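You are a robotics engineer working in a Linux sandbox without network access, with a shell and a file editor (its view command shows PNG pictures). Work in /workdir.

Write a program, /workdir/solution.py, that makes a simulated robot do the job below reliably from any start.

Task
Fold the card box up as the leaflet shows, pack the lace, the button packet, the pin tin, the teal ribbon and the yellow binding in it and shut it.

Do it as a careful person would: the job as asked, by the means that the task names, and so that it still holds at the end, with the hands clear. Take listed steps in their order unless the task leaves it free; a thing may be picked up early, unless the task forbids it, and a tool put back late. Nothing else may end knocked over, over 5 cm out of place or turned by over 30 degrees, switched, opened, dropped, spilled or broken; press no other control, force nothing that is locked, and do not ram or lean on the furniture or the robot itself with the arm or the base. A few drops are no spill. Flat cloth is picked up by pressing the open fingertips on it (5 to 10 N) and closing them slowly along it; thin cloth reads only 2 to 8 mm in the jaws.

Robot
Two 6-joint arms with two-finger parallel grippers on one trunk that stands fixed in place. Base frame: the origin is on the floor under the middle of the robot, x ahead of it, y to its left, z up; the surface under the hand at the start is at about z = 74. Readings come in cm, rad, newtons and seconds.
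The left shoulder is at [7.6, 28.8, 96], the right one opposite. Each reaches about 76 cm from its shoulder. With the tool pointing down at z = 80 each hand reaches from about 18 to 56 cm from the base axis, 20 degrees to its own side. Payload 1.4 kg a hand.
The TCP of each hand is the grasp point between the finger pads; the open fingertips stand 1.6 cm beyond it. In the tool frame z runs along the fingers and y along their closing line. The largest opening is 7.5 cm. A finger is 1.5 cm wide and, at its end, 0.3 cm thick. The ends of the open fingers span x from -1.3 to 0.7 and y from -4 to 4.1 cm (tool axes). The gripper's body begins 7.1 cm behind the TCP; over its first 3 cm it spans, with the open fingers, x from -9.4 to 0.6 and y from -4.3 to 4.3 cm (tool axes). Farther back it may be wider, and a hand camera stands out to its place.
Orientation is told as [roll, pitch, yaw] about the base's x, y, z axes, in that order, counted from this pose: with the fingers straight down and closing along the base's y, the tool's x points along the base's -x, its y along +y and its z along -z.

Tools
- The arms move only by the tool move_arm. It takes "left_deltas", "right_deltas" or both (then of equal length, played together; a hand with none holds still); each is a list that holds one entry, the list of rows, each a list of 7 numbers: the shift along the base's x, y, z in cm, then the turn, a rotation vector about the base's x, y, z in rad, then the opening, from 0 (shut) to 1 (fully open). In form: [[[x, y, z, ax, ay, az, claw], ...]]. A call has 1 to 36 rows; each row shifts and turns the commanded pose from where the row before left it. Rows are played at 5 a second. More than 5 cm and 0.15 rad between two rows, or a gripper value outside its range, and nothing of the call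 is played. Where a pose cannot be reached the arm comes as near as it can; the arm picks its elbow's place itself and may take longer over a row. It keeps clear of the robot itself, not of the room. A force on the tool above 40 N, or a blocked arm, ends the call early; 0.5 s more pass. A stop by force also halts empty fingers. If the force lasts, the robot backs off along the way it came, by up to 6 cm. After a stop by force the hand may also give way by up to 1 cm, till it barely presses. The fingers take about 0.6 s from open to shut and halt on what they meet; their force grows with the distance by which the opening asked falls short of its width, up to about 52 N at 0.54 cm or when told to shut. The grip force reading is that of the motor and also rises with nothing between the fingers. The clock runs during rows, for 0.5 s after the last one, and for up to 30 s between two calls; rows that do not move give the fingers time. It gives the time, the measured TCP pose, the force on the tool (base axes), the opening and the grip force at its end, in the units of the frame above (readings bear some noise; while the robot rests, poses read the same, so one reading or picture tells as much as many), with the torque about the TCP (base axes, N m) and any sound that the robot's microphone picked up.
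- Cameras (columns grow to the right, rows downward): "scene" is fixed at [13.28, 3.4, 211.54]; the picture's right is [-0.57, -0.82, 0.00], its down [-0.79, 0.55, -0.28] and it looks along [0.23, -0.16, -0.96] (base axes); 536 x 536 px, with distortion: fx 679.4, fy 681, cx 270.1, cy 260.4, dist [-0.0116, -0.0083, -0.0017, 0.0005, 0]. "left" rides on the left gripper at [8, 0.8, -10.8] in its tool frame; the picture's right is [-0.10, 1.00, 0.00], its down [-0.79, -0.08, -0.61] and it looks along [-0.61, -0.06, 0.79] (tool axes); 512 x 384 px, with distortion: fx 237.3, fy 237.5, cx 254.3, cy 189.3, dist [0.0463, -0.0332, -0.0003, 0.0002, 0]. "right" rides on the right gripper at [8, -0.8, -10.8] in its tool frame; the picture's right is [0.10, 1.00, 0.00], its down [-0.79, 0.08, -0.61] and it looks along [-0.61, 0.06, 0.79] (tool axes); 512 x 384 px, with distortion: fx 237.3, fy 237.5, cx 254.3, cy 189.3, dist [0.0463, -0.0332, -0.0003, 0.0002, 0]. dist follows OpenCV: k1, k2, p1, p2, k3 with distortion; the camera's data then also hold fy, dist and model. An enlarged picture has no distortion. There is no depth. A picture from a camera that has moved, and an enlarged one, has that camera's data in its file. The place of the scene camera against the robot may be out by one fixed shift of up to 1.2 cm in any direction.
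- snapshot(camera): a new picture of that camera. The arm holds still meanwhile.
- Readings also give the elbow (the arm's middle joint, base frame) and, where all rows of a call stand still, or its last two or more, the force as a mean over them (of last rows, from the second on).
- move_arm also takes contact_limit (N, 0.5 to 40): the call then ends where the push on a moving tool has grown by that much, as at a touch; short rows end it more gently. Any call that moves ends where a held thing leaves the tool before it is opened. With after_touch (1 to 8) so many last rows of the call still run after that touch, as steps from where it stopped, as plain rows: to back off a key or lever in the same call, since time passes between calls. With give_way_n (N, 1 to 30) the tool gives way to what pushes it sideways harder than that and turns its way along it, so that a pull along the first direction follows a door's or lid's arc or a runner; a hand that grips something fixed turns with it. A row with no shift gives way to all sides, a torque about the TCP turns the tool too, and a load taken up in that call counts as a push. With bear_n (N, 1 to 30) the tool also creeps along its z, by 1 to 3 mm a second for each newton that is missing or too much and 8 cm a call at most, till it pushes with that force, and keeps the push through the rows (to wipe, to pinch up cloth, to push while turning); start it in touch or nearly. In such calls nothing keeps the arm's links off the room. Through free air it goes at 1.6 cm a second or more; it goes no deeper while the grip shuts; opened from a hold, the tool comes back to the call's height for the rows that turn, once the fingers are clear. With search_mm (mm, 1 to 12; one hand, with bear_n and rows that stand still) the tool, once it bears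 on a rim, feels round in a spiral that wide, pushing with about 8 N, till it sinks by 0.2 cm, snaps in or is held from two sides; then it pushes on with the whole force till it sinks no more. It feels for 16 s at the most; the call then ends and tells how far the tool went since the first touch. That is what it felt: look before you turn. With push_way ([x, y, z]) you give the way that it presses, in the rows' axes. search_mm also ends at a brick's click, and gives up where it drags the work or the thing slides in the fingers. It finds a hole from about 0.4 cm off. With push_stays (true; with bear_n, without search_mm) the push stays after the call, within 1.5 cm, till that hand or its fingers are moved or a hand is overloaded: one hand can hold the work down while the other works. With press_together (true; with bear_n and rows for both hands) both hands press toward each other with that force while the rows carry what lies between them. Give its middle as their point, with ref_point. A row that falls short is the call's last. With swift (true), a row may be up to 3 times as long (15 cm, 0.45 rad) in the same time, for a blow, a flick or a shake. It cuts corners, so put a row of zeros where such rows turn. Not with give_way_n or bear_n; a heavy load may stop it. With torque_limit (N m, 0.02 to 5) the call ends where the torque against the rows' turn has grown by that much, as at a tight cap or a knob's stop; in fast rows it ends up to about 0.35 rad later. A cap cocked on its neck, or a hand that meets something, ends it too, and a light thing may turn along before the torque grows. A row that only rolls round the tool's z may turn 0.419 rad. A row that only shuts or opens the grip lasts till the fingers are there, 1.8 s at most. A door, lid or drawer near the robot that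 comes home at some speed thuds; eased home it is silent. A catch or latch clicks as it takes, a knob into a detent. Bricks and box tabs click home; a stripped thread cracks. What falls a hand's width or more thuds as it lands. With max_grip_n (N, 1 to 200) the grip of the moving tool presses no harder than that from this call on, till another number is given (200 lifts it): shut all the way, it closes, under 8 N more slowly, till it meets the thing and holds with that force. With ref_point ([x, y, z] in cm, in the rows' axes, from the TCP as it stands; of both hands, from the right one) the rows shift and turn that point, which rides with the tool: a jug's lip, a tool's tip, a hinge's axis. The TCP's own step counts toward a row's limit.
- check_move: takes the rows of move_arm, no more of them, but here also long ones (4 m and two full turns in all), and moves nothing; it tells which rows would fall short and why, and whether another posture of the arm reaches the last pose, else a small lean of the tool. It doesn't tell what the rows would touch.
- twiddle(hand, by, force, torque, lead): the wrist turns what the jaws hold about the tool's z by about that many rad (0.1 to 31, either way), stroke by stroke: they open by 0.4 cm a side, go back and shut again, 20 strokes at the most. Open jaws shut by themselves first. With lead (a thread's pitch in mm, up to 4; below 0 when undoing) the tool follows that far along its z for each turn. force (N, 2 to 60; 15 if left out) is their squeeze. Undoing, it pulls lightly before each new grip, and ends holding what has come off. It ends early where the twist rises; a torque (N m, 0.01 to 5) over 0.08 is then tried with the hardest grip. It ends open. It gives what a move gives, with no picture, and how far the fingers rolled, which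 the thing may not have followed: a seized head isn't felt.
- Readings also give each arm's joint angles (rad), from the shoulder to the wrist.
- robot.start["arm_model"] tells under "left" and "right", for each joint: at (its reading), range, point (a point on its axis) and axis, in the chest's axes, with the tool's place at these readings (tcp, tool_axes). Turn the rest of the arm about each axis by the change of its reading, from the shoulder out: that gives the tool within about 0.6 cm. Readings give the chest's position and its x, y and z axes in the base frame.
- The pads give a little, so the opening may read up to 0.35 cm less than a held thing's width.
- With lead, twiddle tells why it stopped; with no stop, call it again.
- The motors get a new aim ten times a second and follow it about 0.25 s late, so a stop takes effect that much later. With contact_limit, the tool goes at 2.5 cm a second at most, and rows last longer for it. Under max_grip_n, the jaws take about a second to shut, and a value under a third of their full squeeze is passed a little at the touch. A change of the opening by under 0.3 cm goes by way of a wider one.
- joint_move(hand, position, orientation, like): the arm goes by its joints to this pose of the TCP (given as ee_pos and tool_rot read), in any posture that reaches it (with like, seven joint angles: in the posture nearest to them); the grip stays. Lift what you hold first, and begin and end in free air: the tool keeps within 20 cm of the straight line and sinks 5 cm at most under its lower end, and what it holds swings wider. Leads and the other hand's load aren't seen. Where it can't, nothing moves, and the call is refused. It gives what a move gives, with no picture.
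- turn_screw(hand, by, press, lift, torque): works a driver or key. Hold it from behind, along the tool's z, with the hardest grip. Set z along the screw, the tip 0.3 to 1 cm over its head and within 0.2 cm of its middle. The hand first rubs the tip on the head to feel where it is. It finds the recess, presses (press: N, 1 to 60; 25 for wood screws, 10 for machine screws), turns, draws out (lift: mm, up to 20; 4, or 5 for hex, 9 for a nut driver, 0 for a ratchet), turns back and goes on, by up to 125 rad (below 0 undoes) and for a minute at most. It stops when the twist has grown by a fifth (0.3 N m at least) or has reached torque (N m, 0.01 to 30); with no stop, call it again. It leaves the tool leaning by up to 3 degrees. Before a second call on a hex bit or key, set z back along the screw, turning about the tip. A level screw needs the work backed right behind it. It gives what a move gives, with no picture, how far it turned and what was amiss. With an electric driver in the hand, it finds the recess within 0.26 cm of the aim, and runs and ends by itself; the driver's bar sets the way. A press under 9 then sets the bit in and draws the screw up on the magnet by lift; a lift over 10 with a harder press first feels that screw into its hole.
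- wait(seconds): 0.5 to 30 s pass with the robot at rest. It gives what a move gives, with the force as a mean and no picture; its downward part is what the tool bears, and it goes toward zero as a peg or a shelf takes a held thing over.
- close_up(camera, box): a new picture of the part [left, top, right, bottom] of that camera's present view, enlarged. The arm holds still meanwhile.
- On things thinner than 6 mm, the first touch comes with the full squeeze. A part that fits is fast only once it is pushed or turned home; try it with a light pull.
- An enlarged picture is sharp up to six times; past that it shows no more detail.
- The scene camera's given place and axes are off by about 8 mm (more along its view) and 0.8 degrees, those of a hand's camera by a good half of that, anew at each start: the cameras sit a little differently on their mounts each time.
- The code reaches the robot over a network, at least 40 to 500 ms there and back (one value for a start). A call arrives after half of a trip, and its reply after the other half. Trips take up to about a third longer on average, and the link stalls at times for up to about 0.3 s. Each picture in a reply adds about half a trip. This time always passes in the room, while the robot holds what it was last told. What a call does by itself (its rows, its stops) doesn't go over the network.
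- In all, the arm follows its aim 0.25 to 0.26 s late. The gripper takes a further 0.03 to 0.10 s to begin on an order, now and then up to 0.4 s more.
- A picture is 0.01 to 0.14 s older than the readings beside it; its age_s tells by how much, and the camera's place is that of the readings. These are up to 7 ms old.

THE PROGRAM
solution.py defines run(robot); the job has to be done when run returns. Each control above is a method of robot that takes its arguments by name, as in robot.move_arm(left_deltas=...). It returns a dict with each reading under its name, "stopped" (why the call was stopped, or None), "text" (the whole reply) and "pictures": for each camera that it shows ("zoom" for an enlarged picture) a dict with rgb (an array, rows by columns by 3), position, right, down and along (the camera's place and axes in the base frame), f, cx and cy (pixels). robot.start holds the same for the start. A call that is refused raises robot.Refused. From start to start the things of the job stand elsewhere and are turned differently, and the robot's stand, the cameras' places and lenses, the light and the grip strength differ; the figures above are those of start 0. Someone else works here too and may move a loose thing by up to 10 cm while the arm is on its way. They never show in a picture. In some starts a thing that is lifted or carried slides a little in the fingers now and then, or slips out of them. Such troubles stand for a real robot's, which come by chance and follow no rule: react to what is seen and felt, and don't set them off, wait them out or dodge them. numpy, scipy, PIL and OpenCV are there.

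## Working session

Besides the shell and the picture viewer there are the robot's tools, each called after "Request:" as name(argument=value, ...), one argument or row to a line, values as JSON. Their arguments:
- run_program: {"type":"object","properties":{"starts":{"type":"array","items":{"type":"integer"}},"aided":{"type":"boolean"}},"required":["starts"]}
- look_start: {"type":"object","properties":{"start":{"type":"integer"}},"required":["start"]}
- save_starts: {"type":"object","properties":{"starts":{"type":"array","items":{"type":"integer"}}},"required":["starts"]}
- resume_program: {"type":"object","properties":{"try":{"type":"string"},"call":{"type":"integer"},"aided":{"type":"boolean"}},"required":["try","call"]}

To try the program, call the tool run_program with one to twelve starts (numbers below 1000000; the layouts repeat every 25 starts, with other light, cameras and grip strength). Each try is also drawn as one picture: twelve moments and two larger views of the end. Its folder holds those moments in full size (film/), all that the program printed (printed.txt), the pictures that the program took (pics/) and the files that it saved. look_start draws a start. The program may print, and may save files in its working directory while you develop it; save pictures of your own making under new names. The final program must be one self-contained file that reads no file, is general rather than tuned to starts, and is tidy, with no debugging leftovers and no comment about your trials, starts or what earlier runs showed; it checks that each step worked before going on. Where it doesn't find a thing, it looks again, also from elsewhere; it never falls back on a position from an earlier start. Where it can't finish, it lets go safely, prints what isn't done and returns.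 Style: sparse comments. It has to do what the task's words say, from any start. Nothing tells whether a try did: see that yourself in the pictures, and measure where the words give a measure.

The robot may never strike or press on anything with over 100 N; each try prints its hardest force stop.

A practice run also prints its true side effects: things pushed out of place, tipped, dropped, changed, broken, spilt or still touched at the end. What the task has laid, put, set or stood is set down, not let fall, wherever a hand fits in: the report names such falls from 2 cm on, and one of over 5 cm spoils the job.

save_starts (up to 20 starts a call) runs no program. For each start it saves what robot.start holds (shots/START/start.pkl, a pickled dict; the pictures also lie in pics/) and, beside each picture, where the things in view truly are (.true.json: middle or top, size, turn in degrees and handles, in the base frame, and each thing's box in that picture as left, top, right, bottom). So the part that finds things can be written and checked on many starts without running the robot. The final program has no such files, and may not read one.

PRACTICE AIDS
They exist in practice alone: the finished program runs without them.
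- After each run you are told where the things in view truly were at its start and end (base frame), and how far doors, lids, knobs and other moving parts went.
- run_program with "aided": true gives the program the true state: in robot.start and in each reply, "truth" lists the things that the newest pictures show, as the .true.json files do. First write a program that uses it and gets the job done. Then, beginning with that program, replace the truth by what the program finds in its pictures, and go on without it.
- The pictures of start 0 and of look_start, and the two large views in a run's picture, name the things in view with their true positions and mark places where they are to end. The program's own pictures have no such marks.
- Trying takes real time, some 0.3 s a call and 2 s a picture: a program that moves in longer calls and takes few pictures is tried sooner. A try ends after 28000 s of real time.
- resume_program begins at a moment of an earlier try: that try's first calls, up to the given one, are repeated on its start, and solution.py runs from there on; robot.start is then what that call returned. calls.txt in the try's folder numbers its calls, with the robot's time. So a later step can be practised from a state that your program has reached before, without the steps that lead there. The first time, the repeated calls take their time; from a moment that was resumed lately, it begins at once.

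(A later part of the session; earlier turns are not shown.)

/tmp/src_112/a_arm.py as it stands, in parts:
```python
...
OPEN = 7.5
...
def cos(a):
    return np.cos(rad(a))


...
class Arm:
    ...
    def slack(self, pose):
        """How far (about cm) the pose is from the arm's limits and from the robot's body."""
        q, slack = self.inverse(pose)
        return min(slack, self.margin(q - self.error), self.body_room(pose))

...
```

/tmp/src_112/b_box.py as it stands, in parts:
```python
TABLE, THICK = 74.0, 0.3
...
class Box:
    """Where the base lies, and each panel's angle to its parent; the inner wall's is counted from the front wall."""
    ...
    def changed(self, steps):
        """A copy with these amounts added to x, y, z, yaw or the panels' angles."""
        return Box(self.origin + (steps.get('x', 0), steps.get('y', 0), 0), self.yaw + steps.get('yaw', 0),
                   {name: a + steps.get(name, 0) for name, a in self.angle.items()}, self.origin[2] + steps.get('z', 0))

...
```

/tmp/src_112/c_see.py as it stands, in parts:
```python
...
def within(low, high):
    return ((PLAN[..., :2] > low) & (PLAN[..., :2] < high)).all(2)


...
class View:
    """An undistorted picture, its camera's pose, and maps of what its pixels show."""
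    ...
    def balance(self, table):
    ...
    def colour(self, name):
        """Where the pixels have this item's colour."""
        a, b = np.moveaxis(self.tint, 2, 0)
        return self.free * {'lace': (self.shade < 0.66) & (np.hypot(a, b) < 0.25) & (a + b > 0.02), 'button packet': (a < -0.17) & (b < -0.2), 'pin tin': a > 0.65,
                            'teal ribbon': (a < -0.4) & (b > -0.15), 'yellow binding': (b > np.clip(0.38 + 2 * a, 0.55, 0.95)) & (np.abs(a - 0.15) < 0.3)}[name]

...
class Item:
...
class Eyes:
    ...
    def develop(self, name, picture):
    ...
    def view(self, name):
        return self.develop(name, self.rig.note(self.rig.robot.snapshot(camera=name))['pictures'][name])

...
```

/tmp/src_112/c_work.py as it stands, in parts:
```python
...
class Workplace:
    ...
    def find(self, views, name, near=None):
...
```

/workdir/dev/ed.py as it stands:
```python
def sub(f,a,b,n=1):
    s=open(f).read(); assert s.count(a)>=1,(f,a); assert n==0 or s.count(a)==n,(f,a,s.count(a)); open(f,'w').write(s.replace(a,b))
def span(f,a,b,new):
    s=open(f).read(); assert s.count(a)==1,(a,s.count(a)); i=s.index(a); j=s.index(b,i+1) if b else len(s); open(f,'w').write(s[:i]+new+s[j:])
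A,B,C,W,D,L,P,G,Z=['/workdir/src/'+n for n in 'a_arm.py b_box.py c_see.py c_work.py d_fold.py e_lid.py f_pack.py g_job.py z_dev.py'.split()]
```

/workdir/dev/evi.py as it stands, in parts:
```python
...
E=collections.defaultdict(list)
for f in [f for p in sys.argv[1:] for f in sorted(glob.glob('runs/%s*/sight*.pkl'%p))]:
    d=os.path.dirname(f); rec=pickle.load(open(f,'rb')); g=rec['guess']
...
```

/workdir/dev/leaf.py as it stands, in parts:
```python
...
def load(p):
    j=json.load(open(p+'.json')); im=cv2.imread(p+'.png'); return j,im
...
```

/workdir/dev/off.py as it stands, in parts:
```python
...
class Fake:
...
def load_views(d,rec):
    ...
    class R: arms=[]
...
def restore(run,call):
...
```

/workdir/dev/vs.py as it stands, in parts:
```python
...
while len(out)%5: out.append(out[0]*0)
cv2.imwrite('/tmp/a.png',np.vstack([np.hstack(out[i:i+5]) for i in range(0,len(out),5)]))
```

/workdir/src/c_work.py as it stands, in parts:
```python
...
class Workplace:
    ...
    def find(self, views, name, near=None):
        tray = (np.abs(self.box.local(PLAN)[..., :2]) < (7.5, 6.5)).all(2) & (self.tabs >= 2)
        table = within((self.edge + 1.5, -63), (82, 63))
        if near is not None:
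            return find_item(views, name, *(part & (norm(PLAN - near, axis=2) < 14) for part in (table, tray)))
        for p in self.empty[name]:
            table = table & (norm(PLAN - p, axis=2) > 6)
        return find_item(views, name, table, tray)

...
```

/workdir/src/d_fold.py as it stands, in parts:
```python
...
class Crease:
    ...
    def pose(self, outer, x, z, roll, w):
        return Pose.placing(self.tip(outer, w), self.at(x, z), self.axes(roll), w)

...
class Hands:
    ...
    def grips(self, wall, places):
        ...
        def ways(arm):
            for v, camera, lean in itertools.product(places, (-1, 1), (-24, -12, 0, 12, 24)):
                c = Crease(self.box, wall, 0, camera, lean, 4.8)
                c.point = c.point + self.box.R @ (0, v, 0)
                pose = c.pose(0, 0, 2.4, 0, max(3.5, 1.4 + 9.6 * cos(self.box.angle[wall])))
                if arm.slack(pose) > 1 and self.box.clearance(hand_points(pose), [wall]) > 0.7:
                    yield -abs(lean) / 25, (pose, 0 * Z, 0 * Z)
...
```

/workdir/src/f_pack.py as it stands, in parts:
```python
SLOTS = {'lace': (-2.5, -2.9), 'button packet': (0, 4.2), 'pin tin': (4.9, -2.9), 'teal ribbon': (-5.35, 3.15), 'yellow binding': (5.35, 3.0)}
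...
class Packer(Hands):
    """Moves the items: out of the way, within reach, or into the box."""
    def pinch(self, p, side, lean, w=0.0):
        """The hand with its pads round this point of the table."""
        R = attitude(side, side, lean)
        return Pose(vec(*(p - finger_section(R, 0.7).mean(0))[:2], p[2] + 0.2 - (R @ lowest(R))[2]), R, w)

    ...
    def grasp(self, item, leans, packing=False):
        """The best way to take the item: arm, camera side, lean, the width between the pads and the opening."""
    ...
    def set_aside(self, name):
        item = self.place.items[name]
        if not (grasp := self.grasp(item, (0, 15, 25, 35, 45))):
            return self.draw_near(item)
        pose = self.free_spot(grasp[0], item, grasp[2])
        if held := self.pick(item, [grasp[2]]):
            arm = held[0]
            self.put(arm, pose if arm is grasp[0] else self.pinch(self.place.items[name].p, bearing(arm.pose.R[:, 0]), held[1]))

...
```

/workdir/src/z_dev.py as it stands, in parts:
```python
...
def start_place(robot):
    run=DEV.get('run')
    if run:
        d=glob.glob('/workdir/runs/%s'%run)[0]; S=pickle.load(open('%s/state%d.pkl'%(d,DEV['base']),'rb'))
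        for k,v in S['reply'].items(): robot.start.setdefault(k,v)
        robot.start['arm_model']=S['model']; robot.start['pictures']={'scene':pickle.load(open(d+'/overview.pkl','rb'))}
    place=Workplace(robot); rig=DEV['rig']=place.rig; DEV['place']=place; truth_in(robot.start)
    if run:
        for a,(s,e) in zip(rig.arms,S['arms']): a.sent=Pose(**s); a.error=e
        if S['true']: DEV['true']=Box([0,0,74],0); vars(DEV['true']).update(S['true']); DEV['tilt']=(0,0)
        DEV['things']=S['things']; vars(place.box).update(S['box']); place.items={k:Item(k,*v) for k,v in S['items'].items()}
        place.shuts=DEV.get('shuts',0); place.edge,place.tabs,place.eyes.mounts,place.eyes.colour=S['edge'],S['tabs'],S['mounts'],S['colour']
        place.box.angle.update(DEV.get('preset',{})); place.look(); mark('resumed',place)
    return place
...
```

```bash
cd /workdir; sed -n 1,110p src/c_see.py | cut -c1-220 | sed -n 1,75p; echo ......; sed -n '/^def find_table_edge/,/^class Eyes/p' src/c_see.py
```

```text
CARD_TINT = vec(0.18, 0.365)  # log(R/G), log(G/B), against the table's
PLAN = np.dstack([*np.meshgrid(np.arange(8, 92, 0.5), np.arange(-72, 72, 0.5), indexing='ij'), np.full((168, 288), TABLE)])


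def within(low, high):
    return ((PLAN[..., :2] > low) & (PLAN[..., :2] < high)).all(2)


def sample(image, pixels):
    pixels = pixels.astype('f4')
    return cv2.remap(image, pixels[..., 0], pixels[..., 1], cv2.INTER_LINEAR, borderValue=0)


def fill(image, pixels, value=1):
    hull = cv2.convexHull(np.round(np.clip(pixels, -2e4, 2e4) * 16).astype('i4'))
    cv2.fillConvexPoly(image, hull, value, shift=4)
    return image


def solve(residuals, x, rounds):
    """Robust Gauss-Newton steps; gives the solution and its information matrix."""
    for _ in range(rounds):
        r = residuals(x)
        J = np.array([(residuals(x + 1e-4 * e) - r) / 1e-4 for e in np.eye(len(x))])
        weighted = J / (1 + r * r / 4)
        x = x - np.linalg.solve(weighted @ J.T, weighted @ r)
    return x, weighted @ J.T


def climb(score, state, moves, sizes):
    """Pattern search: `state.changed(move times size)` is kept wherever it scores better."""
    best = score(state)
    for size in sizes:
        for move in moves:
            for sign in (size, -size):
                before = best
                while (value := score(tried := state.changed({k: sign * v for k, v in move.items()}))) > best:
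                    best, state = value, tried
                if best > before:
                    break
    return state


class View:
    """An undistorted picture, its camera's pose, and maps of what its pixels show."""

    def __init__(self, picture, pose, rig):
        self.pose, self.f, self.c = pose, vec(picture['f'], picture.get('fy', picture['f'])), vec(picture['cx'], picture['cy'])
        K, dist = np.array([[self.f[0], 0, self.c[0]], [0, self.f[1], self.c[1]], [0, 0, 1]]), vec(*picture.get('dist', np.zeros(5)))
        self.rgb = cv2.GaussianBlur(cv2.undistort(picture['rgb'].astype('f4'), K, dist), (0, 0), 0.6) + 6
        self.free = (cv2.undistort(np.ones(self.rgb.shape[:2], 'f4'), K, dist) > 0.99).astype('u1')
        for arm in rig.arms:
            for shape in arm.shapes(pose.p):
                if ((shape - pose.p) @ pose.R[:, 2]).min() > 1:
                    fill(self.free, self.project(shape), 0)
        self.free = cv2.erode(self.free, np.ones((7, 7)), borderValue=0).astype('f4')
        self.tint = -np.diff(np.log(self.rgb), axis=2)

    def changed(self, **parts):
        view = copy.copy(self)
        vars(view).update(parts)
        return view

    def past(self, box):
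        """The view less what the box's standing panels hide of the items."""
        free, level = self.free.copy(), TABLE + THICK + Item.HEIGHT
        for slab, (R, t) in zip(SLABS, box.frames().values()):
            if (points := slab @ R.T + t)[:, 2].max() > level:
                fill(free, self.project(np.maximum(points, (-999, -999, level))), 0)
        return self.changed(free=free, white=self.white * free)

    def table_colour(self):
        top = self.plan(np.dstack([self.tint, self.rgb[..., 1], self.free]))[within((33, -55), (59, 55))]
......
def find_table_edge(views):
    """The x of the table's near edge."""
    table, known = 0, 1e-3
    for view in views:
        weight = view.plan(view.free * (view.card < 0.5)) * within((0, -48), (99, 48))
        table, known = table + (view.plan(view.table) * weight).sum(1), known + weight.sum(1)
    step = np.convolve(table / known, np.repeat((1, -1), 4), 'same')
    return PLAN[np.argmax(step * (PLAN[:, 0, 0] > 12) * (PLAN[:, 0, 0] < 42)), 0, 0]


class Item:
    SIZES = {'lace': (7.4, 5.0), 'button packet': (5.5, 4.0), 'pin tin': (4.8, 4.8), 'teal ribbon': (5.0, 5.0), 'yellow binding': (5.0, 5.0)}
    HEIGHT = 1.8

    def __init__(self, name, p, yaw=0.0):
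        self.name, self.p, self.yaw, self.size = name, vec(*p[:2], TABLE), yaw, self.SIZES[name]
        self.round = self.size[0] == self.size[1]

    def changed(self, steps):
        return Item(self.name, self.p + (steps.get('x', 0), steps.get('y', 0), 0), self.yaw + steps.get('yaw', 0))

    def points(self, size=None, heights=(0, HEIGHT)):
        rim = heading(np.arange(0, 360, 22.5)[:, None]) if self.round else vec((1, 1, 0), (1, -1, 0), (-1, -1, 0), (-1, 1, 0))
        rim = self.p + (rim * (*(size or self.size), 0) / 2) @ turn(Z, self.yaw).T
        return np.vstack([rim + z * Z for z in heights])

    def match(self, view, colour, scale):
        """How well the item explains the picture; the lace is wound round the middle of a white card."""
        if self.name != 'lace':
            return view.cover(2 * np.maximum(colour, view.white) - view.free, [self.points()], scale)
        wound, card, white = self.points((5.3, 4.9), (0.1, 1.7)), self.points((7.4, 4.6), [0.9]), 4 * view.white - 1.5 * view.free
        return view.cover(2 * colour - view.free - white, [wound], scale) + view.cover(white, [wound, card], scale)

    def distance(self, points):
        """How far these points stay from the item."""
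        p = np.abs((points - self.p - self.HEIGHT / 2 * Z) @ turn(Z, self.yaw))
        flat = norm(p[:, :2], axis=1) - self.size[0] / 2 if self.round else norm(np.maximum(0, p[:, :2] - vec(*self.size) / 2), axis=1)
        return np.hypot(np.maximum(0, flat), np.maximum(0, p[:, 2] - self.HEIGHT / 2)).min()


def find_item(views, name, where, tray):
    """The item, if the views show it within the part `where` of the plan; what lies in the tray counts first."""
    def share(images, size):
        return (sum(cv2.blur(view.plan(image, 1.6), (size, size)) for view, image in zip(views, images)) /
                np.maximum(0.9, sum(cv2.blur(view.plan(view.free, 1.6), (size, size)) for view in views)))
    colours = [view.colour(name) for view in views]
    merit = share(colours, 7) - 1.5 * np.maximum(0, share(colours, 29) - 0.2) * ~tray
    likely = where & (share([view.free * np.maximum(view.table, view.card) for view in views], 29) > 0.3)
    if name == 'lace':
        likely &= share([view.white for view in views], 19) > 0.015
    for view in views:
        likely &= cv2.blur(view.plan(view.table * view.free, 1.6), (13, 13)) < 0.92
    merit *= np.maximum(likely, 1.3 * tray)
    if merit.max() < 0.33:
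        return None
    return fit_item(views, Item(name, PLAN.reshape(-1, 3)[merit.argmax()]), range(0, 180, 15))


def fit_item(views, item, turns=(0,)):
    def score(item):
        return sum(map(item.match, views, colours, scales))
    colours, scales, moves = [view.colour(item.name) for view in views], [view.scale(item.p + Z) for view in views], [{'x': 0.1}, {'y': 0.1}]
    item = climb(score, item, moves, (5,))
    item = max((climb(score, item.changed({'yaw': yaw}), moves, (4, 2)) for yaw in turns[:1 if item.round else None]), key=score)
    return climb(score, item, moves + [{'yaw': 2}] * (not item.round), (3, 1, 0.5))


class Eyes:
```

```bash
cd /workdir; sed -n 73,125p src/c_see.py | cut -c1-200; cat dev/off.py | head -60; ls runs/112_start49 | head -30; grep -n "cleared\|found" runs/112_start49/log.txt runs/112_start24/log.txt | cut -c1-150
```

```text
    def table_colour(self):
        top = self.plan(np.dstack([self.tint, self.rgb[..., 1], self.free]))[within((33, -55), (59, 55))]
        return np.median(top[(top[:, 3] > 0.99) & (top[:, :2].sum(1) < 0.27) & (np.abs(top[:, 2] - 130) < 60), :3], 0)

    def balance(self, table):
        self.tint -= table[:2].astype('f4')
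        self.light = self.rgb[..., 1] / table[2]
        warmth = self.tint @ (CARD_TINT / (CARD_TINT @ CARD_TINT))
        other = (norm(self.tint - warmth[..., None] * CARD_TINT, axis=2) > 0.25) | (warmth > 2.4)
        self.card = (np.clip((warmth - 0.62) / 0.25, -1, 1) * ~other * self.free).astype('f4')
        grey = (self.free * (norm(self.tint, axis=2) < 0.07) * (np.abs(self.light - 1.05) < 0.5)).astype('f4')
        self.shade = self.light * (cv2.blur(grey, (121, 121)) + 0.03) / (cv2.blur(grey * self.light, (121, 121)) + 0.03)
        self.white = self.free * (self.shade > 1.25) * (norm(self.tint, axis=2) < 0.27)
        self.table = ((norm(self.tint, axis=2) < 0.07) & (np.abs(self.light - 1) < 0.42)).astype('f4')

    def colour(self, name):
        """Where the pixels have this item's colour."""
        a, b = np.moveaxis(self.tint, 2, 0)
        return self.free * {'lace': (self.shade < 0.66) & (np.hypot(a, b) < 0.25) & (a + b > 0.02), 'button packet': (a < -0.17) & (b < -0.2), 'pin tin': a > 0.65,
                            'teal ribbon': (a < -0.4) & (b > -0.15), 'yellow binding': (b > np.clip(0.38 + 2 * a, 0.55, 0.95)) & (np.abs(a - 0.15) < 0.3)}[name]

    def scale(self, point):
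        return self.f[0] / max(5.0, (point - self.pose.p) @ self.pose.R[:, 2])

    def cover(self, image, shapes, scale):
        """The sum of the image over these convex shapes, in square cm at this many pixels to the cm."""
        mask = np.zeros(image.shape, 'u1')
        for shape in shapes:
            fill(mask, self.project(shape))
        return cv2.mean(image, mask)[0] * cv2.countNonZero(mask) / scale ** 2

    def prepare(self, box):
        """Marks the thin dark lines that the card's cut edges make, and the steps in shade between its panels."""
        scale, shade = self.scale(box.origin), np.log(self.light)
        dark = cv2.morphologyEx(shade, cv2.MORPH_BLACKHAT, cv2.getStructuringElement(cv2.MORPH_ELLIPSE, (int(0.4 * scale) * 2 + 3,) * 2))
        dark = np.minimum(cv2.GaussianBlur(dark, (0, 0), 0.12 * scale) / 0.35, 1) - 0.45
        slopes = np.gradient(cv2.GaussianBlur(shade, (0, 0), 0.2 * scale) * scale)
        self.marks, self.box_scale = (np.dstack([dark, *slopes, np.ones_like(dark)]) * self.free[..., None]).astype('f4'), scale

    def match(self, R, t):
        """How well panels that stand so explain the picture: by their outline, and by the cut edges in sight."""
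        slabs = [SLABS[k] @ R[k].T + t[k] for k in range(len(R))]
        P, N = (np.einsum('nij,nj->ni', R[EDGE_PANEL], a) for a in (EDGE_POINT, EDGE_NORMAL))
        P += t[EDGE_PANEL]
        eye, ends = (self.pose.p - t)[:, None] @ R, (P - t[:, None]) @ R
        hit = eye + (ends - eye) * (eye[..., 2:] / (eye[..., 2:] - ends[..., 2:]))
        hidden = ((eye[..., 2] * ends[..., 2] < 0) & (np.abs(ends[..., 2]) > 0.1) &
                  (hit[..., :2] > BOUNDS[:, :1, :2]).all(2) & (hit[..., :2] < BOUNDS[:, 1:, :2]).all(2)).any(0)
        facing = np.clip(2 * ((self.pose.p - P) * N).sum(1) / norm(self.pose.p - P, axis=1) - 0.3, 0, 1)
        pixels = self.project(P)
        (dark, down, right, free), along = sample(self.marks, pixels[None])[0].T, self.project(P + 0.1 * np.cross(N, R[EDGE_PANEL, :, 2])) - pixels
        step = np.minimum(np.abs(right * along[:, 1] - down * along[:, 0]) / (norm(along, axis=1) + 1e-6) / 0.6, 1) - 0.4 * free
import glob,pickle,time
for f in sorted(glob.glob('/workdir/src/*.py')): exec(open(f).read())
def log(*a): print(*a)
class Fake:
    def __init__(s,n=14): s.start=pickle.load(open('/workdir/shots/%d/start.pkl'%n,'rb'))
def offline(run=None,base=0,n=14):
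    rig=Rig(Fake(n)); box=None
    if run:
        S=pickle.load(open(glob.glob('/workdir/runs/%s*/state%d.pkl'%(run,base))[0],'rb'))
        box=Box([0,0,74],0); vars(box).update(S['true'])
    return rig,box
import json,os
_sums={}
def load_views(d,rec):
    if d not in _sums:
        _sums[d]={}
        for p in glob.glob(d+'/pics/*.png'):
            rgb=cv2.imread(p)[...,::-1]; _sums[d][int(rgb[::7,::7].sum())]=p
    out=[]
    class R: arms=[]
    for v in rec['views']:
        p=_sums[d][v['sum']]; rgb=cv2.imread(p)[...,::-1].copy()
        view=View(dict(v['source'][1],rgb=rgb),Pose(**v['pose']),R)
        view.free=np.unpackbits(v['free'])[:view.free.size].reshape(view.free.shape).astype('f4')
        view.balance(v['colour']); view.source=v['source']; view.path=p; out.append(view)
    return out
def mkbox(v):
    b=Box([0,0,74],0); vars(b).update(copy.deepcopy(v)); return b
def draw(view,box,colour=(255,255,0),img=None):
    img=np.clip(view.rgb*(0.6+0.4*view.free[...,None]),0,255).astype('u1')[...,::-1].copy() if img is None else img
    for o,(R,t) in zip(OUTLINES,box.frames().values()):
        cv2.polylines(img,[np.round(view.project(o@R.T+t)*16).astype('i4')],True,colour,1,cv2.LINE_AA,4)
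    return img
def restore(run,call):
    d=glob.glob('/workdir/runs/%s*'%run)[0]; S=pickle.load(open('%s/state%d.pkl'%(d,call),'rb'))
    robot=Fake(int(d.split('start')[-1])%25 if int(d.split('start')[-1])%25<20 else 0); robot.start.update(S['reply']); robot.start['arm_model']=S['model']
    place=Workplace(robot); rig=place.rig
    for a,(s,e) in zip(rig.arms,S['arms']): a.sent=Pose(**s); a.error=e
    vars(place.box).update(S['box']); place.items={k:Item(k,*v) for k,v in S['items'].items()}
    place.edge,place.tabs,place.eyes.mounts,place.eyes.colour=S['edge'],S['tabs'],S['mounts'],S['colour']
    rig.safe=max(TABLE+8,place.box.corners()[:,2].max()+2.5)
    return place
calls.txt
film
film.png
log.txt
look1.pkl
look10.pkl
look11.pkl
look12.pkl
look13.pkl
look14.pkl
look15.pkl
look16.pkl
look17.pkl
look2.pkl
look3.pkl
look4.pkl
look5.pkl
look6.pkl
look7.pkl
look8.pkl
look9.pkl
overview.pkl
pics
printed.txt
sight1.pkl
sight2.pkl
solution.py
state118.pkl
state193.pkl
state244.pkl
runs/112_start49/log.txt:8:== found | call 29 t53 cpu7 (44.4 -12.4 -6) 
runs/112_start49/log.txt:11:== cleared lace | call 57 t97 cpu8 (44.4 -12.4 -6) 
runs/112_start49/log.txt:14:== cleared button packet | call 79 t137 cpu11 (44.4 -12.4 -6) 
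runs/112_start24/log.txt:8:== found | call 32 t48 cpu7 (44.2 -12.7 -6) 
runs/112_start24/log.txt:11:== cleared lace | call 52 t84 cpu8 (44.3 -12.7 -6) 
runs/112_start24/log.txt:14:== cleared lace | call 84 t125 cpu11 (44.3 -12.7 -6) 
runs/112_start24/log.txt:17:== cleared button packet | call 115 t167 cpu13 (44.3 -12.6 -6) 
```

```bash
cd /workdir; cat > /tmp/e1.py <<'EOF'
import sys; sys.path.insert(0,'dev')
from ed import *
sub(C,'''    def table_colour(self):''','''    def beyond(self, x):
        """The view less what lies short of this x at the table's level."""
        rays = np.dstack([(np.dstack(np.indices(self.free.shape)[::-1]) - self.c) / self.f, np.ones_like(self.free)]) @ self.pose.R.T
        shown = self.pose.p[0] + rays[..., 0] * (TABLE + 1 - self.pose.p[2]) / np.minimum(rays[..., 2], -1e-3) > x
        return self.changed(free=self.free * shown, white=self.white * shown)

    def table_colour(self):''')
sub(W,'''        table = within((self.edge + 1.5, -63), (82, 63))
''','''        table, views = within((self.edge + 1.5, -63), (82, 63)), [view.beyond(self.edge - 1) for view in views]
''')
EOF
python3 /tmp/e1.py; cat > /tmp/t1.py <<'EOF'
import sys; sys.path.insert(0,'dev')
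from off import *
for run,call,look in (('112_start49',57,1),('112_start49',79,2),('112_start24',52,1),('112_start24',84,2),('112_start24',115,3),('112_start21',None,1),('112_start46',None,1)):
    d='/workdir/runs/'+run
    if call is None: call=sorted(int(p.split('state')[-1][:-4]) for p in glob.glob(d+'/state*.pkl'))[1]
    pl=restore(run,call); rec=pickle.load(open(d+'/look%d.pkl'%look,'rb')); views=load_views(d,rec)
    print(run,look,'edge',pl.edge)
    for n in SLOTS:
        t=time.time(); it=pl.find(views,n); old=pl.items.get(n)
        print('   ',n,it and it.p[:2],'was',old and old.p[:2],'%.2f'%(time.time()-t))
EOF
python3 /tmp/t1.py
```

```text
112_start49 1 edge 22.5
    lace [36.3 36.2] was [36.  29.3] 0.26
    button packet [47.7 26.6] was [47.95 26.8 ] 0.16
    pin tin [ 57.   -33.85] was [ 57.   -33.85] 0.08
    teal ribbon None was [ 17.8  -29.65] 0.06
    yellow binding None was [ 34.7  -37.65] 0.06
112_start49 2 edge 22.5
    lace [36.1 35.9] was [36.25 36.1 ] 0.25
    button packet [55.95 27.15] was [47.7 26.2] 0.16
    pin tin [ 57.  -33.9] was [ 56.95 -33.85] 0.08
    teal ribbon None was [ 22.6 -29.4] 0.06
    yellow binding [ 37.55 -43.  ] was [ 34.6 -37.8] 0.09
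112_start24 1 edge 22.0
    lace None was [36.05 29.1 ] 0.07
    button packet [48.2 26.4] was [48.1 25.1] 0.17
    pin tin [ 56.6 -34.2] was [ 56.8 -34.1] 0.08
    teal ribbon [ 21.3 -31.5] was [ 18.4 -31.7] 0.09
    yellow binding None was [ 34.8 -38.6] 0.06
112_start24 2 edge 22.0
    lace [44.2 37.3] was [43.  31.1] 0.26
    button packet [48.05 24.4 ] was [48.2 26.4] 0.17
    pin tin [ 56.75 -34.15] was [ 56.6 -34.2] 0.08
    teal ribbon None was [ 18.2 -31.6] 0.06
    yellow binding [ 35.  -42.5] was [ 34.8 -38.6] 0.09
112_start24 3 edge 22.0
    lace [44.  37.7] was [43.7 38. ] 0.26
    button packet None was [47.75 26.  ] 0.06
    pin tin [ 56.5 -34. ] was [ 56.75 -34.  ] 0.08
    teal ribbon None was [ 18.5 -31.3] 0.06
    yellow binding [ 35.   -39.45] was [ 35.   -38.75] 0.09
112_start21 1 edge 27.5
    lace None was [53.55 44.85] 0.08
    button packet None was [58.9 30.5] 0.06
    pin tin [ 68.55 -30.8 ] was [ 69.15 -30.85] 0.09
    teal ribbon None was [ 38.15 -32.6 ] 0.06
    yellow binding [ 28.35 -25.1 ] was [ 22.5 -25.7] 0.09
112_start46 1 edge 27.5
    lace None was [53.6  44.55] 0.07
    button packet None was [59.  30.5] 0.06
    pin tin [ 69.1 -31.1] was [ 69.15 -31.1 ] 0.09
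    teal ribbon [ 42.5 -38. ] was [ 38.25 -32.5 ] 0.08
    yellow binding [ 24.45 -21.75] was [ 28.2 -25.2] 0.09
```

```bash
cd /workdir; cat > /tmp/t2.py <<'EOF'
import sys; sys.path.insert(0,'dev')
from off import *
ims=[]
for run,look in (('112_start49',1),('112_start21',1)):
    d='/workdir/runs/'+run
    call=sorted(int(p.split('state')[-1][:-4]) for p in glob.glob(d+'/state*.pkl'))[1]
    pl=restore(run,call); pl.eyes.overview=pickle.load(open(d+'/overview.pkl','rb'))
    pics=sorted(glob.glob(d+'/pics/*scene.png')); print(len(pics))
    for p in pics[1:7]:
        pic=dict(pl.eyes.overview,rgb=cv2.imread(p)[...,::-1].copy())
        v=pl.eyes.develop('scene',pic)
        class R: arms=[]
        v2=View(pic,v.pose,R); v2.balance(pl.eyes.colour['scene'])
        print(p[-14:],{n:(it and it.p[:2]) for n in ('teal ribbon','yellow binding') for it in [pl.find([v2],n)]})
    ims.append(cv2.imread(pics[3]))
cv2.imwrite('/tmp/a.png',np.hstack(ims))
EOF
python3 /tmp/t2.py
```

```text
31
/001_scene.png {'teal ribbon': array([ 22.5, -29.4]), 'yellow binding': array([ 33.9, -37.5])}
/010_scene.png {'teal ribbon': array([ 22.6, -29.4]), 'yellow binding': array([ 33.9, -37.5])}
/011_scene.png {'teal ribbon': array([ 22.6, -29.4]), 'yellow binding': array([ 33.9, -37.5])}
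/018_scene.png {'teal ribbon': array([ 22.6, -29.4]), 'yellow binding': array([ 33.9, -37.5])}
/019_scene.png {'teal ribbon': array([ 22.6, -29.4]), 'yellow binding': array([ 33.9, -37.5])}
/027_scene.png {'teal ribbon': array([ 22.6, -29.4]), 'yellow binding': array([ 33.9, -37.5])}
65
/001_scene.png {'teal ribbon': array([ 38.4, -32.3]), 'yellow binding': array([ 28.45, -25.1 ])}
/010_scene.png {'teal ribbon': array([ 38.5, -32.4]), 'yellow binding': array([ 28.3, -25.1])}
/012_scene.png {'teal ribbon': array([ 38.5, -32.4]), 'yellow binding': array([ 28.45, -25.3 ])}
/014_scene.png {'teal ribbon': array([ 38.5, -32.4]), 'yellow binding': array([ 28.45, -25.3 ])}
/021_scene.png {'teal ribbon': array([ 38.5, -32.4]), 'yellow binding': array([ 28.45, -25.3 ])}
/022_scene.png {'teal ribbon': array([ 38.5, -32.4]), 'yellow binding': array([ 28.3, -25.1])}
```

View /tmp/a.png

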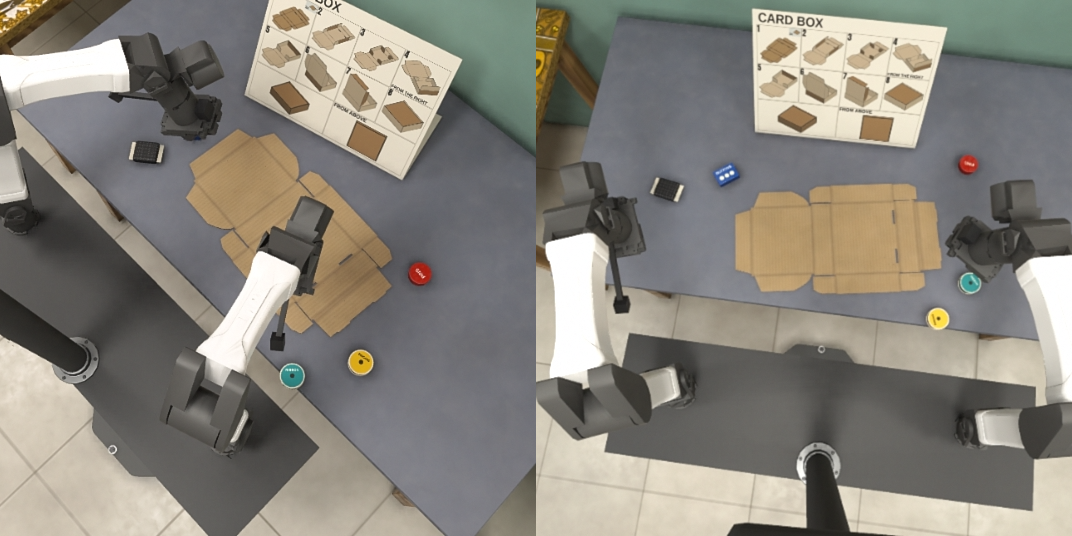

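```bash
cd /workdir; cat > /tmp/e1.py <<'EOF'
import sys; sys.path.insert(0,'dev')
from ed import *
sub(C,'''        """The view less what lies short of this x at the table's level."""''','''        """The view less the bright floor, which shows short of this x at the table's level."""''')
sub(C,'''self.changed(free=self.free * shown, white=self.white * shown)''','''self.changed(white=self.white * shown)''')
sub(W,'''within((self.edge + 1.5, -63), (82, 63)), [view.beyond(self.edge - 1) for view in views]''','''within((self.edge + 1, -63), (82, 63)), [view.beyond(self.edge + 1) for view in views]''')
EOF
python3 /tmp/e1.py; python3 /tmp/t2.py | awk 'NR%3==0'; cat > /tmp/t3.py <<'EOF'
import sys; sys.path.insert(0,'dev')
from off import *
for run in ('112_start21','112_start46','112_start24','112_start49'):
    d='/workdir/runs/'+run
    call=sorted(int(p.split('state')[-1][:-4]) for p in glob.glob(d+'/state*.pkl'))[1]
    pl=restore(run,call)
    for p in sorted(glob.glob(d+'/sight*.pkl')):
        rec=pickle.load(open(p,'rb')); g=rec['guess']
        if g['p'][0]<33:
            v=load_views(d,rec); it=pl.find(v,g['name'],g['p'])
            print(run,p[-10:],g['name'],g['p'][:2],'was',rec['item'] and rec['item']['p'][:2],'now',it and it.p[:2])
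EOF
python3 /tmp/t3.py
```

```text
/010_scene.png {'teal ribbon': array([ 23. , -29.1]), 'yellow binding': array([ 33.9, -37.5])}
/019_scene.png {'teal ribbon': array([ 23. , -29.1]), 'yellow binding': array([ 33.9, -37.5])}
/001_scene.png {'teal ribbon': array([ 38.4, -32.3]), 'yellow binding': array([ 29.4, -25.2])}
/014_scene.png {'teal ribbon': array([ 38.5, -32.4]), 'yellow binding': array([ 29.4, -25. ])}
112_start21 ight10.pkl yellow binding [ 27.75 -24.7 ] was [ 15.4 -24.6] now [ 28.7  -25.75]
112_start21 ight11.pkl yellow binding [ 27.5 -24.6] was [ 28.1  -25.45] now [ 28.7  -25.65]
112_start21 sight2.pkl yellow binding [ 27.75 -24.7 ] was [ 15.4  -24.55] now [ 28.85 -25.6 ]
112_start21 sight5.pkl yellow binding [ 27.95 -24.7 ] was [ 15.35 -24.6 ] now [ 28.65 -25.7 ]
112_start21 sight6.pkl yellow binding [ 27.9 -24.9] was [ 15.3  -24.65] now [ 28.75 -25.65]
112_start21 sight7.pkl yellow binding [ 27.9 -24.7] was [ 15.4 -24.6] now [ 28.7 -25.7]
112_start21 sight8.pkl yellow binding [ 28.  -24.9] was [ 15.3 -25. ] now [ 28.7 -25.6]
112_start21 sight9.pkl yellow binding [ 27.95 -24.7 ] was [ 15.5 -24.6] now [ 28.65 -25.7 ]
112_start46 sight2.pkl yellow binding [ 28.15 -25.1 ] was [ 27.55 -25.  ] now [ 28.75 -24.85]
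```

```bash
cd /workdir; cat > /tmp/e1.py <<'EOF'
import sys; sys.path.insert(0,'dev')
from ed import *
sub(P,'''self.grasp(item, (0, 15, 25, 35, 45))''','''self.grasp(item, (-30, -20, -10, 0, 15, 25, 35, 45))''')
sub(D,'''max(3.5, 1.4 + 9.6 * cos(self.box.angle[wall]))''','''np.clip(3.4 + 9.6 * cos(self.box.angle[wall]), 3.6, OPEN)''')
EOF
python3 /tmp/e1.py; cat > /tmp/t4.py <<'EOF'
import sys; sys.path.insert(0,'dev')
from off import *
pl=restore('112_start49',79); pl.items={}; pl.box=Box((60,0),0)
pk=Packer(pl)
for name in ('teal ribbon','lace'):
  print(name)
  for x in (21,23,25,27,30):
    row=[]
    for y in range(-50,-9,5):
        it=Item(name,(x,y),30); g=pk.grasp(it,(-30,-20,-10,0,15,25,35,45))
        row.append('   --   ' if not g else '%3d/%.1f '%(g[2],g[0].slack(pk.pinch(it.p,g[1],g[2],g[4]))))
    print(x,''.join(row))
EOF
python3 /tmp/t4.py; python3 - <<'EOF'
import json,glob
P={}
for s in range(20):
    f=glob.glob('/workdir/shots/%d/pics/*scene*.true.json'%s)
    if f:
        T=json.load(open(f[0])); T=T if isinstance(T,list) else T.get('things',T)
        P[s]=[(t['name'][:4],t['centre'][:2]) for t in T if 'centre' in t and not t['name'].startswith(('card','leaf')) and t['centre'][0]<33]
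print({k:v for k,v in P.items() if v})
EOF
```

```text
teal ribbon
21 -10/2.9   0/1.4    --   -10/1.1 -20/1.1 -10/1.1    --     0/1.4   0/1.3 
23   0/1.9   0/1.6   0/1.6 -10/2.9 -10/2.2 -10/2.9   0/1.6   0/1.6   0/1.6 
25  15/2.8  15/1.9  15/1.6  15/1.9  15/1.8  15/1.9  15/1.6  15/1.9  15/1.8 
27  15/4.4  15/3.9  15/3.1  15/3.9  15/3.8  15/3.9  15/3.1  15/3.9  15/3.8 
30  15/4.6  15/3.3  15/5.6  15/3.7  15/5.6  15/3.7  15/5.6  15/3.3  15/4.6 
lace
21    --      --      --      --      --      --      --      --      --   
23   0/1.6   0/1.6   0/1.6   0/1.6   0/1.6   0/1.2   0/1.6   0/1.6   0/1.6 
25  15/2.5  15/1.3 -10/2.9 -10/2.9 -10/2.9 -10/2.9 -10/2.9 -10/2.9 -10/2.9 
27  15/4.5  15/1.6 -10/3.7 -10/3.7 -10/3.7 -10/3.7 -10/3.7 -10/3.7 -10/3.7 
30  15/6.7  15/1.8   0/3.5   0/3.5   0/3.5   0/3.5   0/3.5   0/3.5   0/3.5 
{2: [('butt', [30.8, 16.4])], 3: [('butt', [30.0, 20.0]), ('teal', [28.9, -41.7])], 5: [('yell', [31.7, -24.4])], 7: [('teal', [30.4, -30.1])], 17: [('butt', [23.2, 41.3]), ('yell', [28.6, -35.2])]}
```

```bash
cd /workdir; for d in runs/112_start* runs/111_start* runs/110_start*; do echo -n "${d##*/}: "; grep -E "^== (wall|stand_wall|raise_front)" $d/log.txt 2>/dev/null| sed -E 's/== //; s/ wall \| call [0-9]+ t[0-9]+ cpu[0-9]+ \([^)]*\)/:/; s/ front \| call [0-9]+ t[0-9]+ cpu[0-9]+ \([^)]*\)/:/; s/ (nF|fF|nB|fB|B|L|nw|fw|fl|I)-?[0-9]+\??//g' | tr '\n' '|'; echo; done | cut -c1-330; grep -B3 -A22 -m1 "left the tool\|leaves the tool\|held thing" runs/112_start47/log.txt | cut -c1-220
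```

```text
112_start20: wall far:|wall far: fW80|wall near: nW88 fW86|raise_front: nW88 fW75 F45|stand_wall far: nW88 fW86 F44|
112_start21: wall far: fW84|wall near: nW89 fW84|raise_front: nW44 fW75|stand_wall near: nW44 fW75|stand_wall near: nW43 fW75|raise_front: nW61 fW75 F48|stand_wall near: nW61 fW75 F47|stand_wall near: nW61 fW75 F47|stand_wall near: nW63 fW75 F46|stand_wall far: nW65 fW87 F46|stand_wall near: nW65 fW84 F52|stand_wall near: nW65 f
112_start22: wall far: fW86|wall near: nW91 fW85|raise_front: nW90 fW75 F46|stand_wall far: nW90 fW86 F46|
112_start23: wall far:|wall far: fW76|wall near: nW50 fW86|wall near: nW70 fW86|stand_wall near: nW71 fW76|stand_wall near: nW72 fW76|raise_front: nW70 fW74 F45|stand_wall near: nW72 fW74 F44|stand_wall near: nW72 fW74 F43|stand_wall near: nW72 fW73 F43|stand_wall far: nW72 fW86 F42|stand_wall near: nW71 fW76 F52|stand_wall near
112_start24: wall far: fW86|wall near: nW88 fW86|raise_front: nW89 fW77 F46|stand_wall far: nW89 fW86 F46|
112_start45: wall far: fW88|wall near: nW88 fW86|raise_front: nW87 fW76 F40|stand_wall far: nW88 fW88 F40|
112_start46: wall far: fW80|wall near: nW86 fW80|raise_front: nW90 fW76 F48|stand_wall far: nW89 fW89 F47|
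112_start47: wall far: |wall far: fW87|wall near: nW85 fW86|raise_front: nW89 fW75 F46|stand_wall far: nW89 fW86 F45|
112_start48: wall far: fW89|wall near: nW85 fW88|raise_front: nW88 fW76 F47|stand_wall far: nW88 fW88 F45|
112_start49: wall far: fW87|wall near: nW54 fW87|wall near: nW82 fW87|raise_front: nW46 fW74|stand_wall near: nW46 fW87|stand_wall near: nW45 fW88|raise_front: nW45 fW88|raise_front: nW44 fW87|raise_front: nW44 fW88|
112_start55: wall far: fW86|wall near: nW89 fW86|raise_front: nW88 fW73 F46|stand_wall far: nW88 fW87 F46|
112_start68: wall far: fW85|wall near: nW86 fW85|raise_front: nW86 fW73 F46|stand_wall far: nW86 fW85 F45|
111_start26: 
110_start26: 
   look22 mis 0.01 (38.6 -8.2 10) nW89 fW89 nF90 fF90 nB89 fB92 F90 I180 B33 nw89 fw85 fl55
== spread_walls walls | call 712 t1300 cpu88 (38.6 -8.2 10) nW89 fW89 nF90 fF90 nB89 fB92 F90 I180 B33 nw89 fw85 fl55
shut -1 -10 1 10
NOTE ['stopped in row 1 (right hand): the held thing left the tool; the commanded pose is now the measured one']
adrift right [ 0.05 -0.14  0.26] [-0.02 -0.36 -0.13  0.36  0.47 -0.05]
adrift left [-0.03  0.21  0.1 ] [-0.22 -0.18 -0.19  0.98 -0.   -0.55]
   look23 mis 0.02 (38.6 -8.0 10) nW89 fW89 nF90 fF90 nB90 fB93 F90 I180 B52 L50 nw85 fw84 fl46
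== shut lid | call 744 t1355 cpu91 (38.6 -8.0 10) nW89 fW89 nF90 fF90 nB90 fB93 F90 I180 B52 L50 nw85 fw84 fl46
pair left  hold [ 9.2  -1.48  4.63] [-0.17  0.18 -0.97] room 4.8 merit 3.9
   look24 mis 0.01 (38.3 -7.6 9) nW89 fW89 nF90 fF90 nB96 fB95 F90 I180 B52 L50 nw85 fw84 fl46
== spread_walls walls | call 758 t1389 cpu92 (38.3 -7.6 9) nW89 fW89 nF90 fF90 nB96 fB95 F90 I180 B52 L50 nw85 fw84 fl46
shut -1 -10 1 10
the lid meets something
   look25 mis 0.06 (38.5 -8.7 8) nW89 fW89 nF90 fF90 nB88 fB78 F90 I180 B62 L24 nw85 fw84 fl46
== shut lid | call 771 t1419 cpu94 (38.5 -8.7 8) nW89 fW89 nF90 fF90 nB88 fB78 F90 I180 B62 L24 nw85 fw84 fl46
pair left  hold [ 8.96 -1.48  4.93] [-0.01  0.21 -0.98] room 6.1 merit 4.1
   look26 mis 0.06 (38.2 -8.6 7) nW89 fW89 nF90 fF90 nB88 fB75 F90 I180 B62 L24 nw85 fw84 fl46
== spread_walls walls | call 785 t1454 cpu95 (38.2 -8.6 7) nW89 fW89 nF90 fF90 nB88 fB75 F90 I180 B62 L24 nw85 fw84 fl46
shut -1 -10 1 10
the lid meets something
   look27 mis 0.02 (38.6 -9.8 6) nW89 fW89 nF90 fF90 nB98 fB86 F90 I180 B47 L52 nw85 fw84 fl46
== shut lid | call 799 t1484 cpu97 (38.6 -9.8 6) nW89 fW89 nF90 fF90 nB98 fB86 F90 I180 B47 L52 nw85 fw84 fl46
pair left  hold [ 9.2  -1.48  4.63] [-0.15  0.19 -0.97] room 4.9 merit 4.3
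   look28 mis 0.03 (38.3 -9.4 4) nW89 fW89 nF90 fF90 nB88 fB91 F90 I180 B48 L50 nw85 fw84 fl46
== spread_walls walls | call 813 t1518 cpu98 (38.3 -9.4 4) nW89 fW89 nF90 fF90 nB88 fB91 F90 I180 B48 L50 nw85 fw84 fl46
   look29 mis 0.03 (38.7 -9.0 10) nW89 fW89 nF90 fF90 nB87 fB93 F90 I180 B44 L54 nw85 fw84 fl46
```

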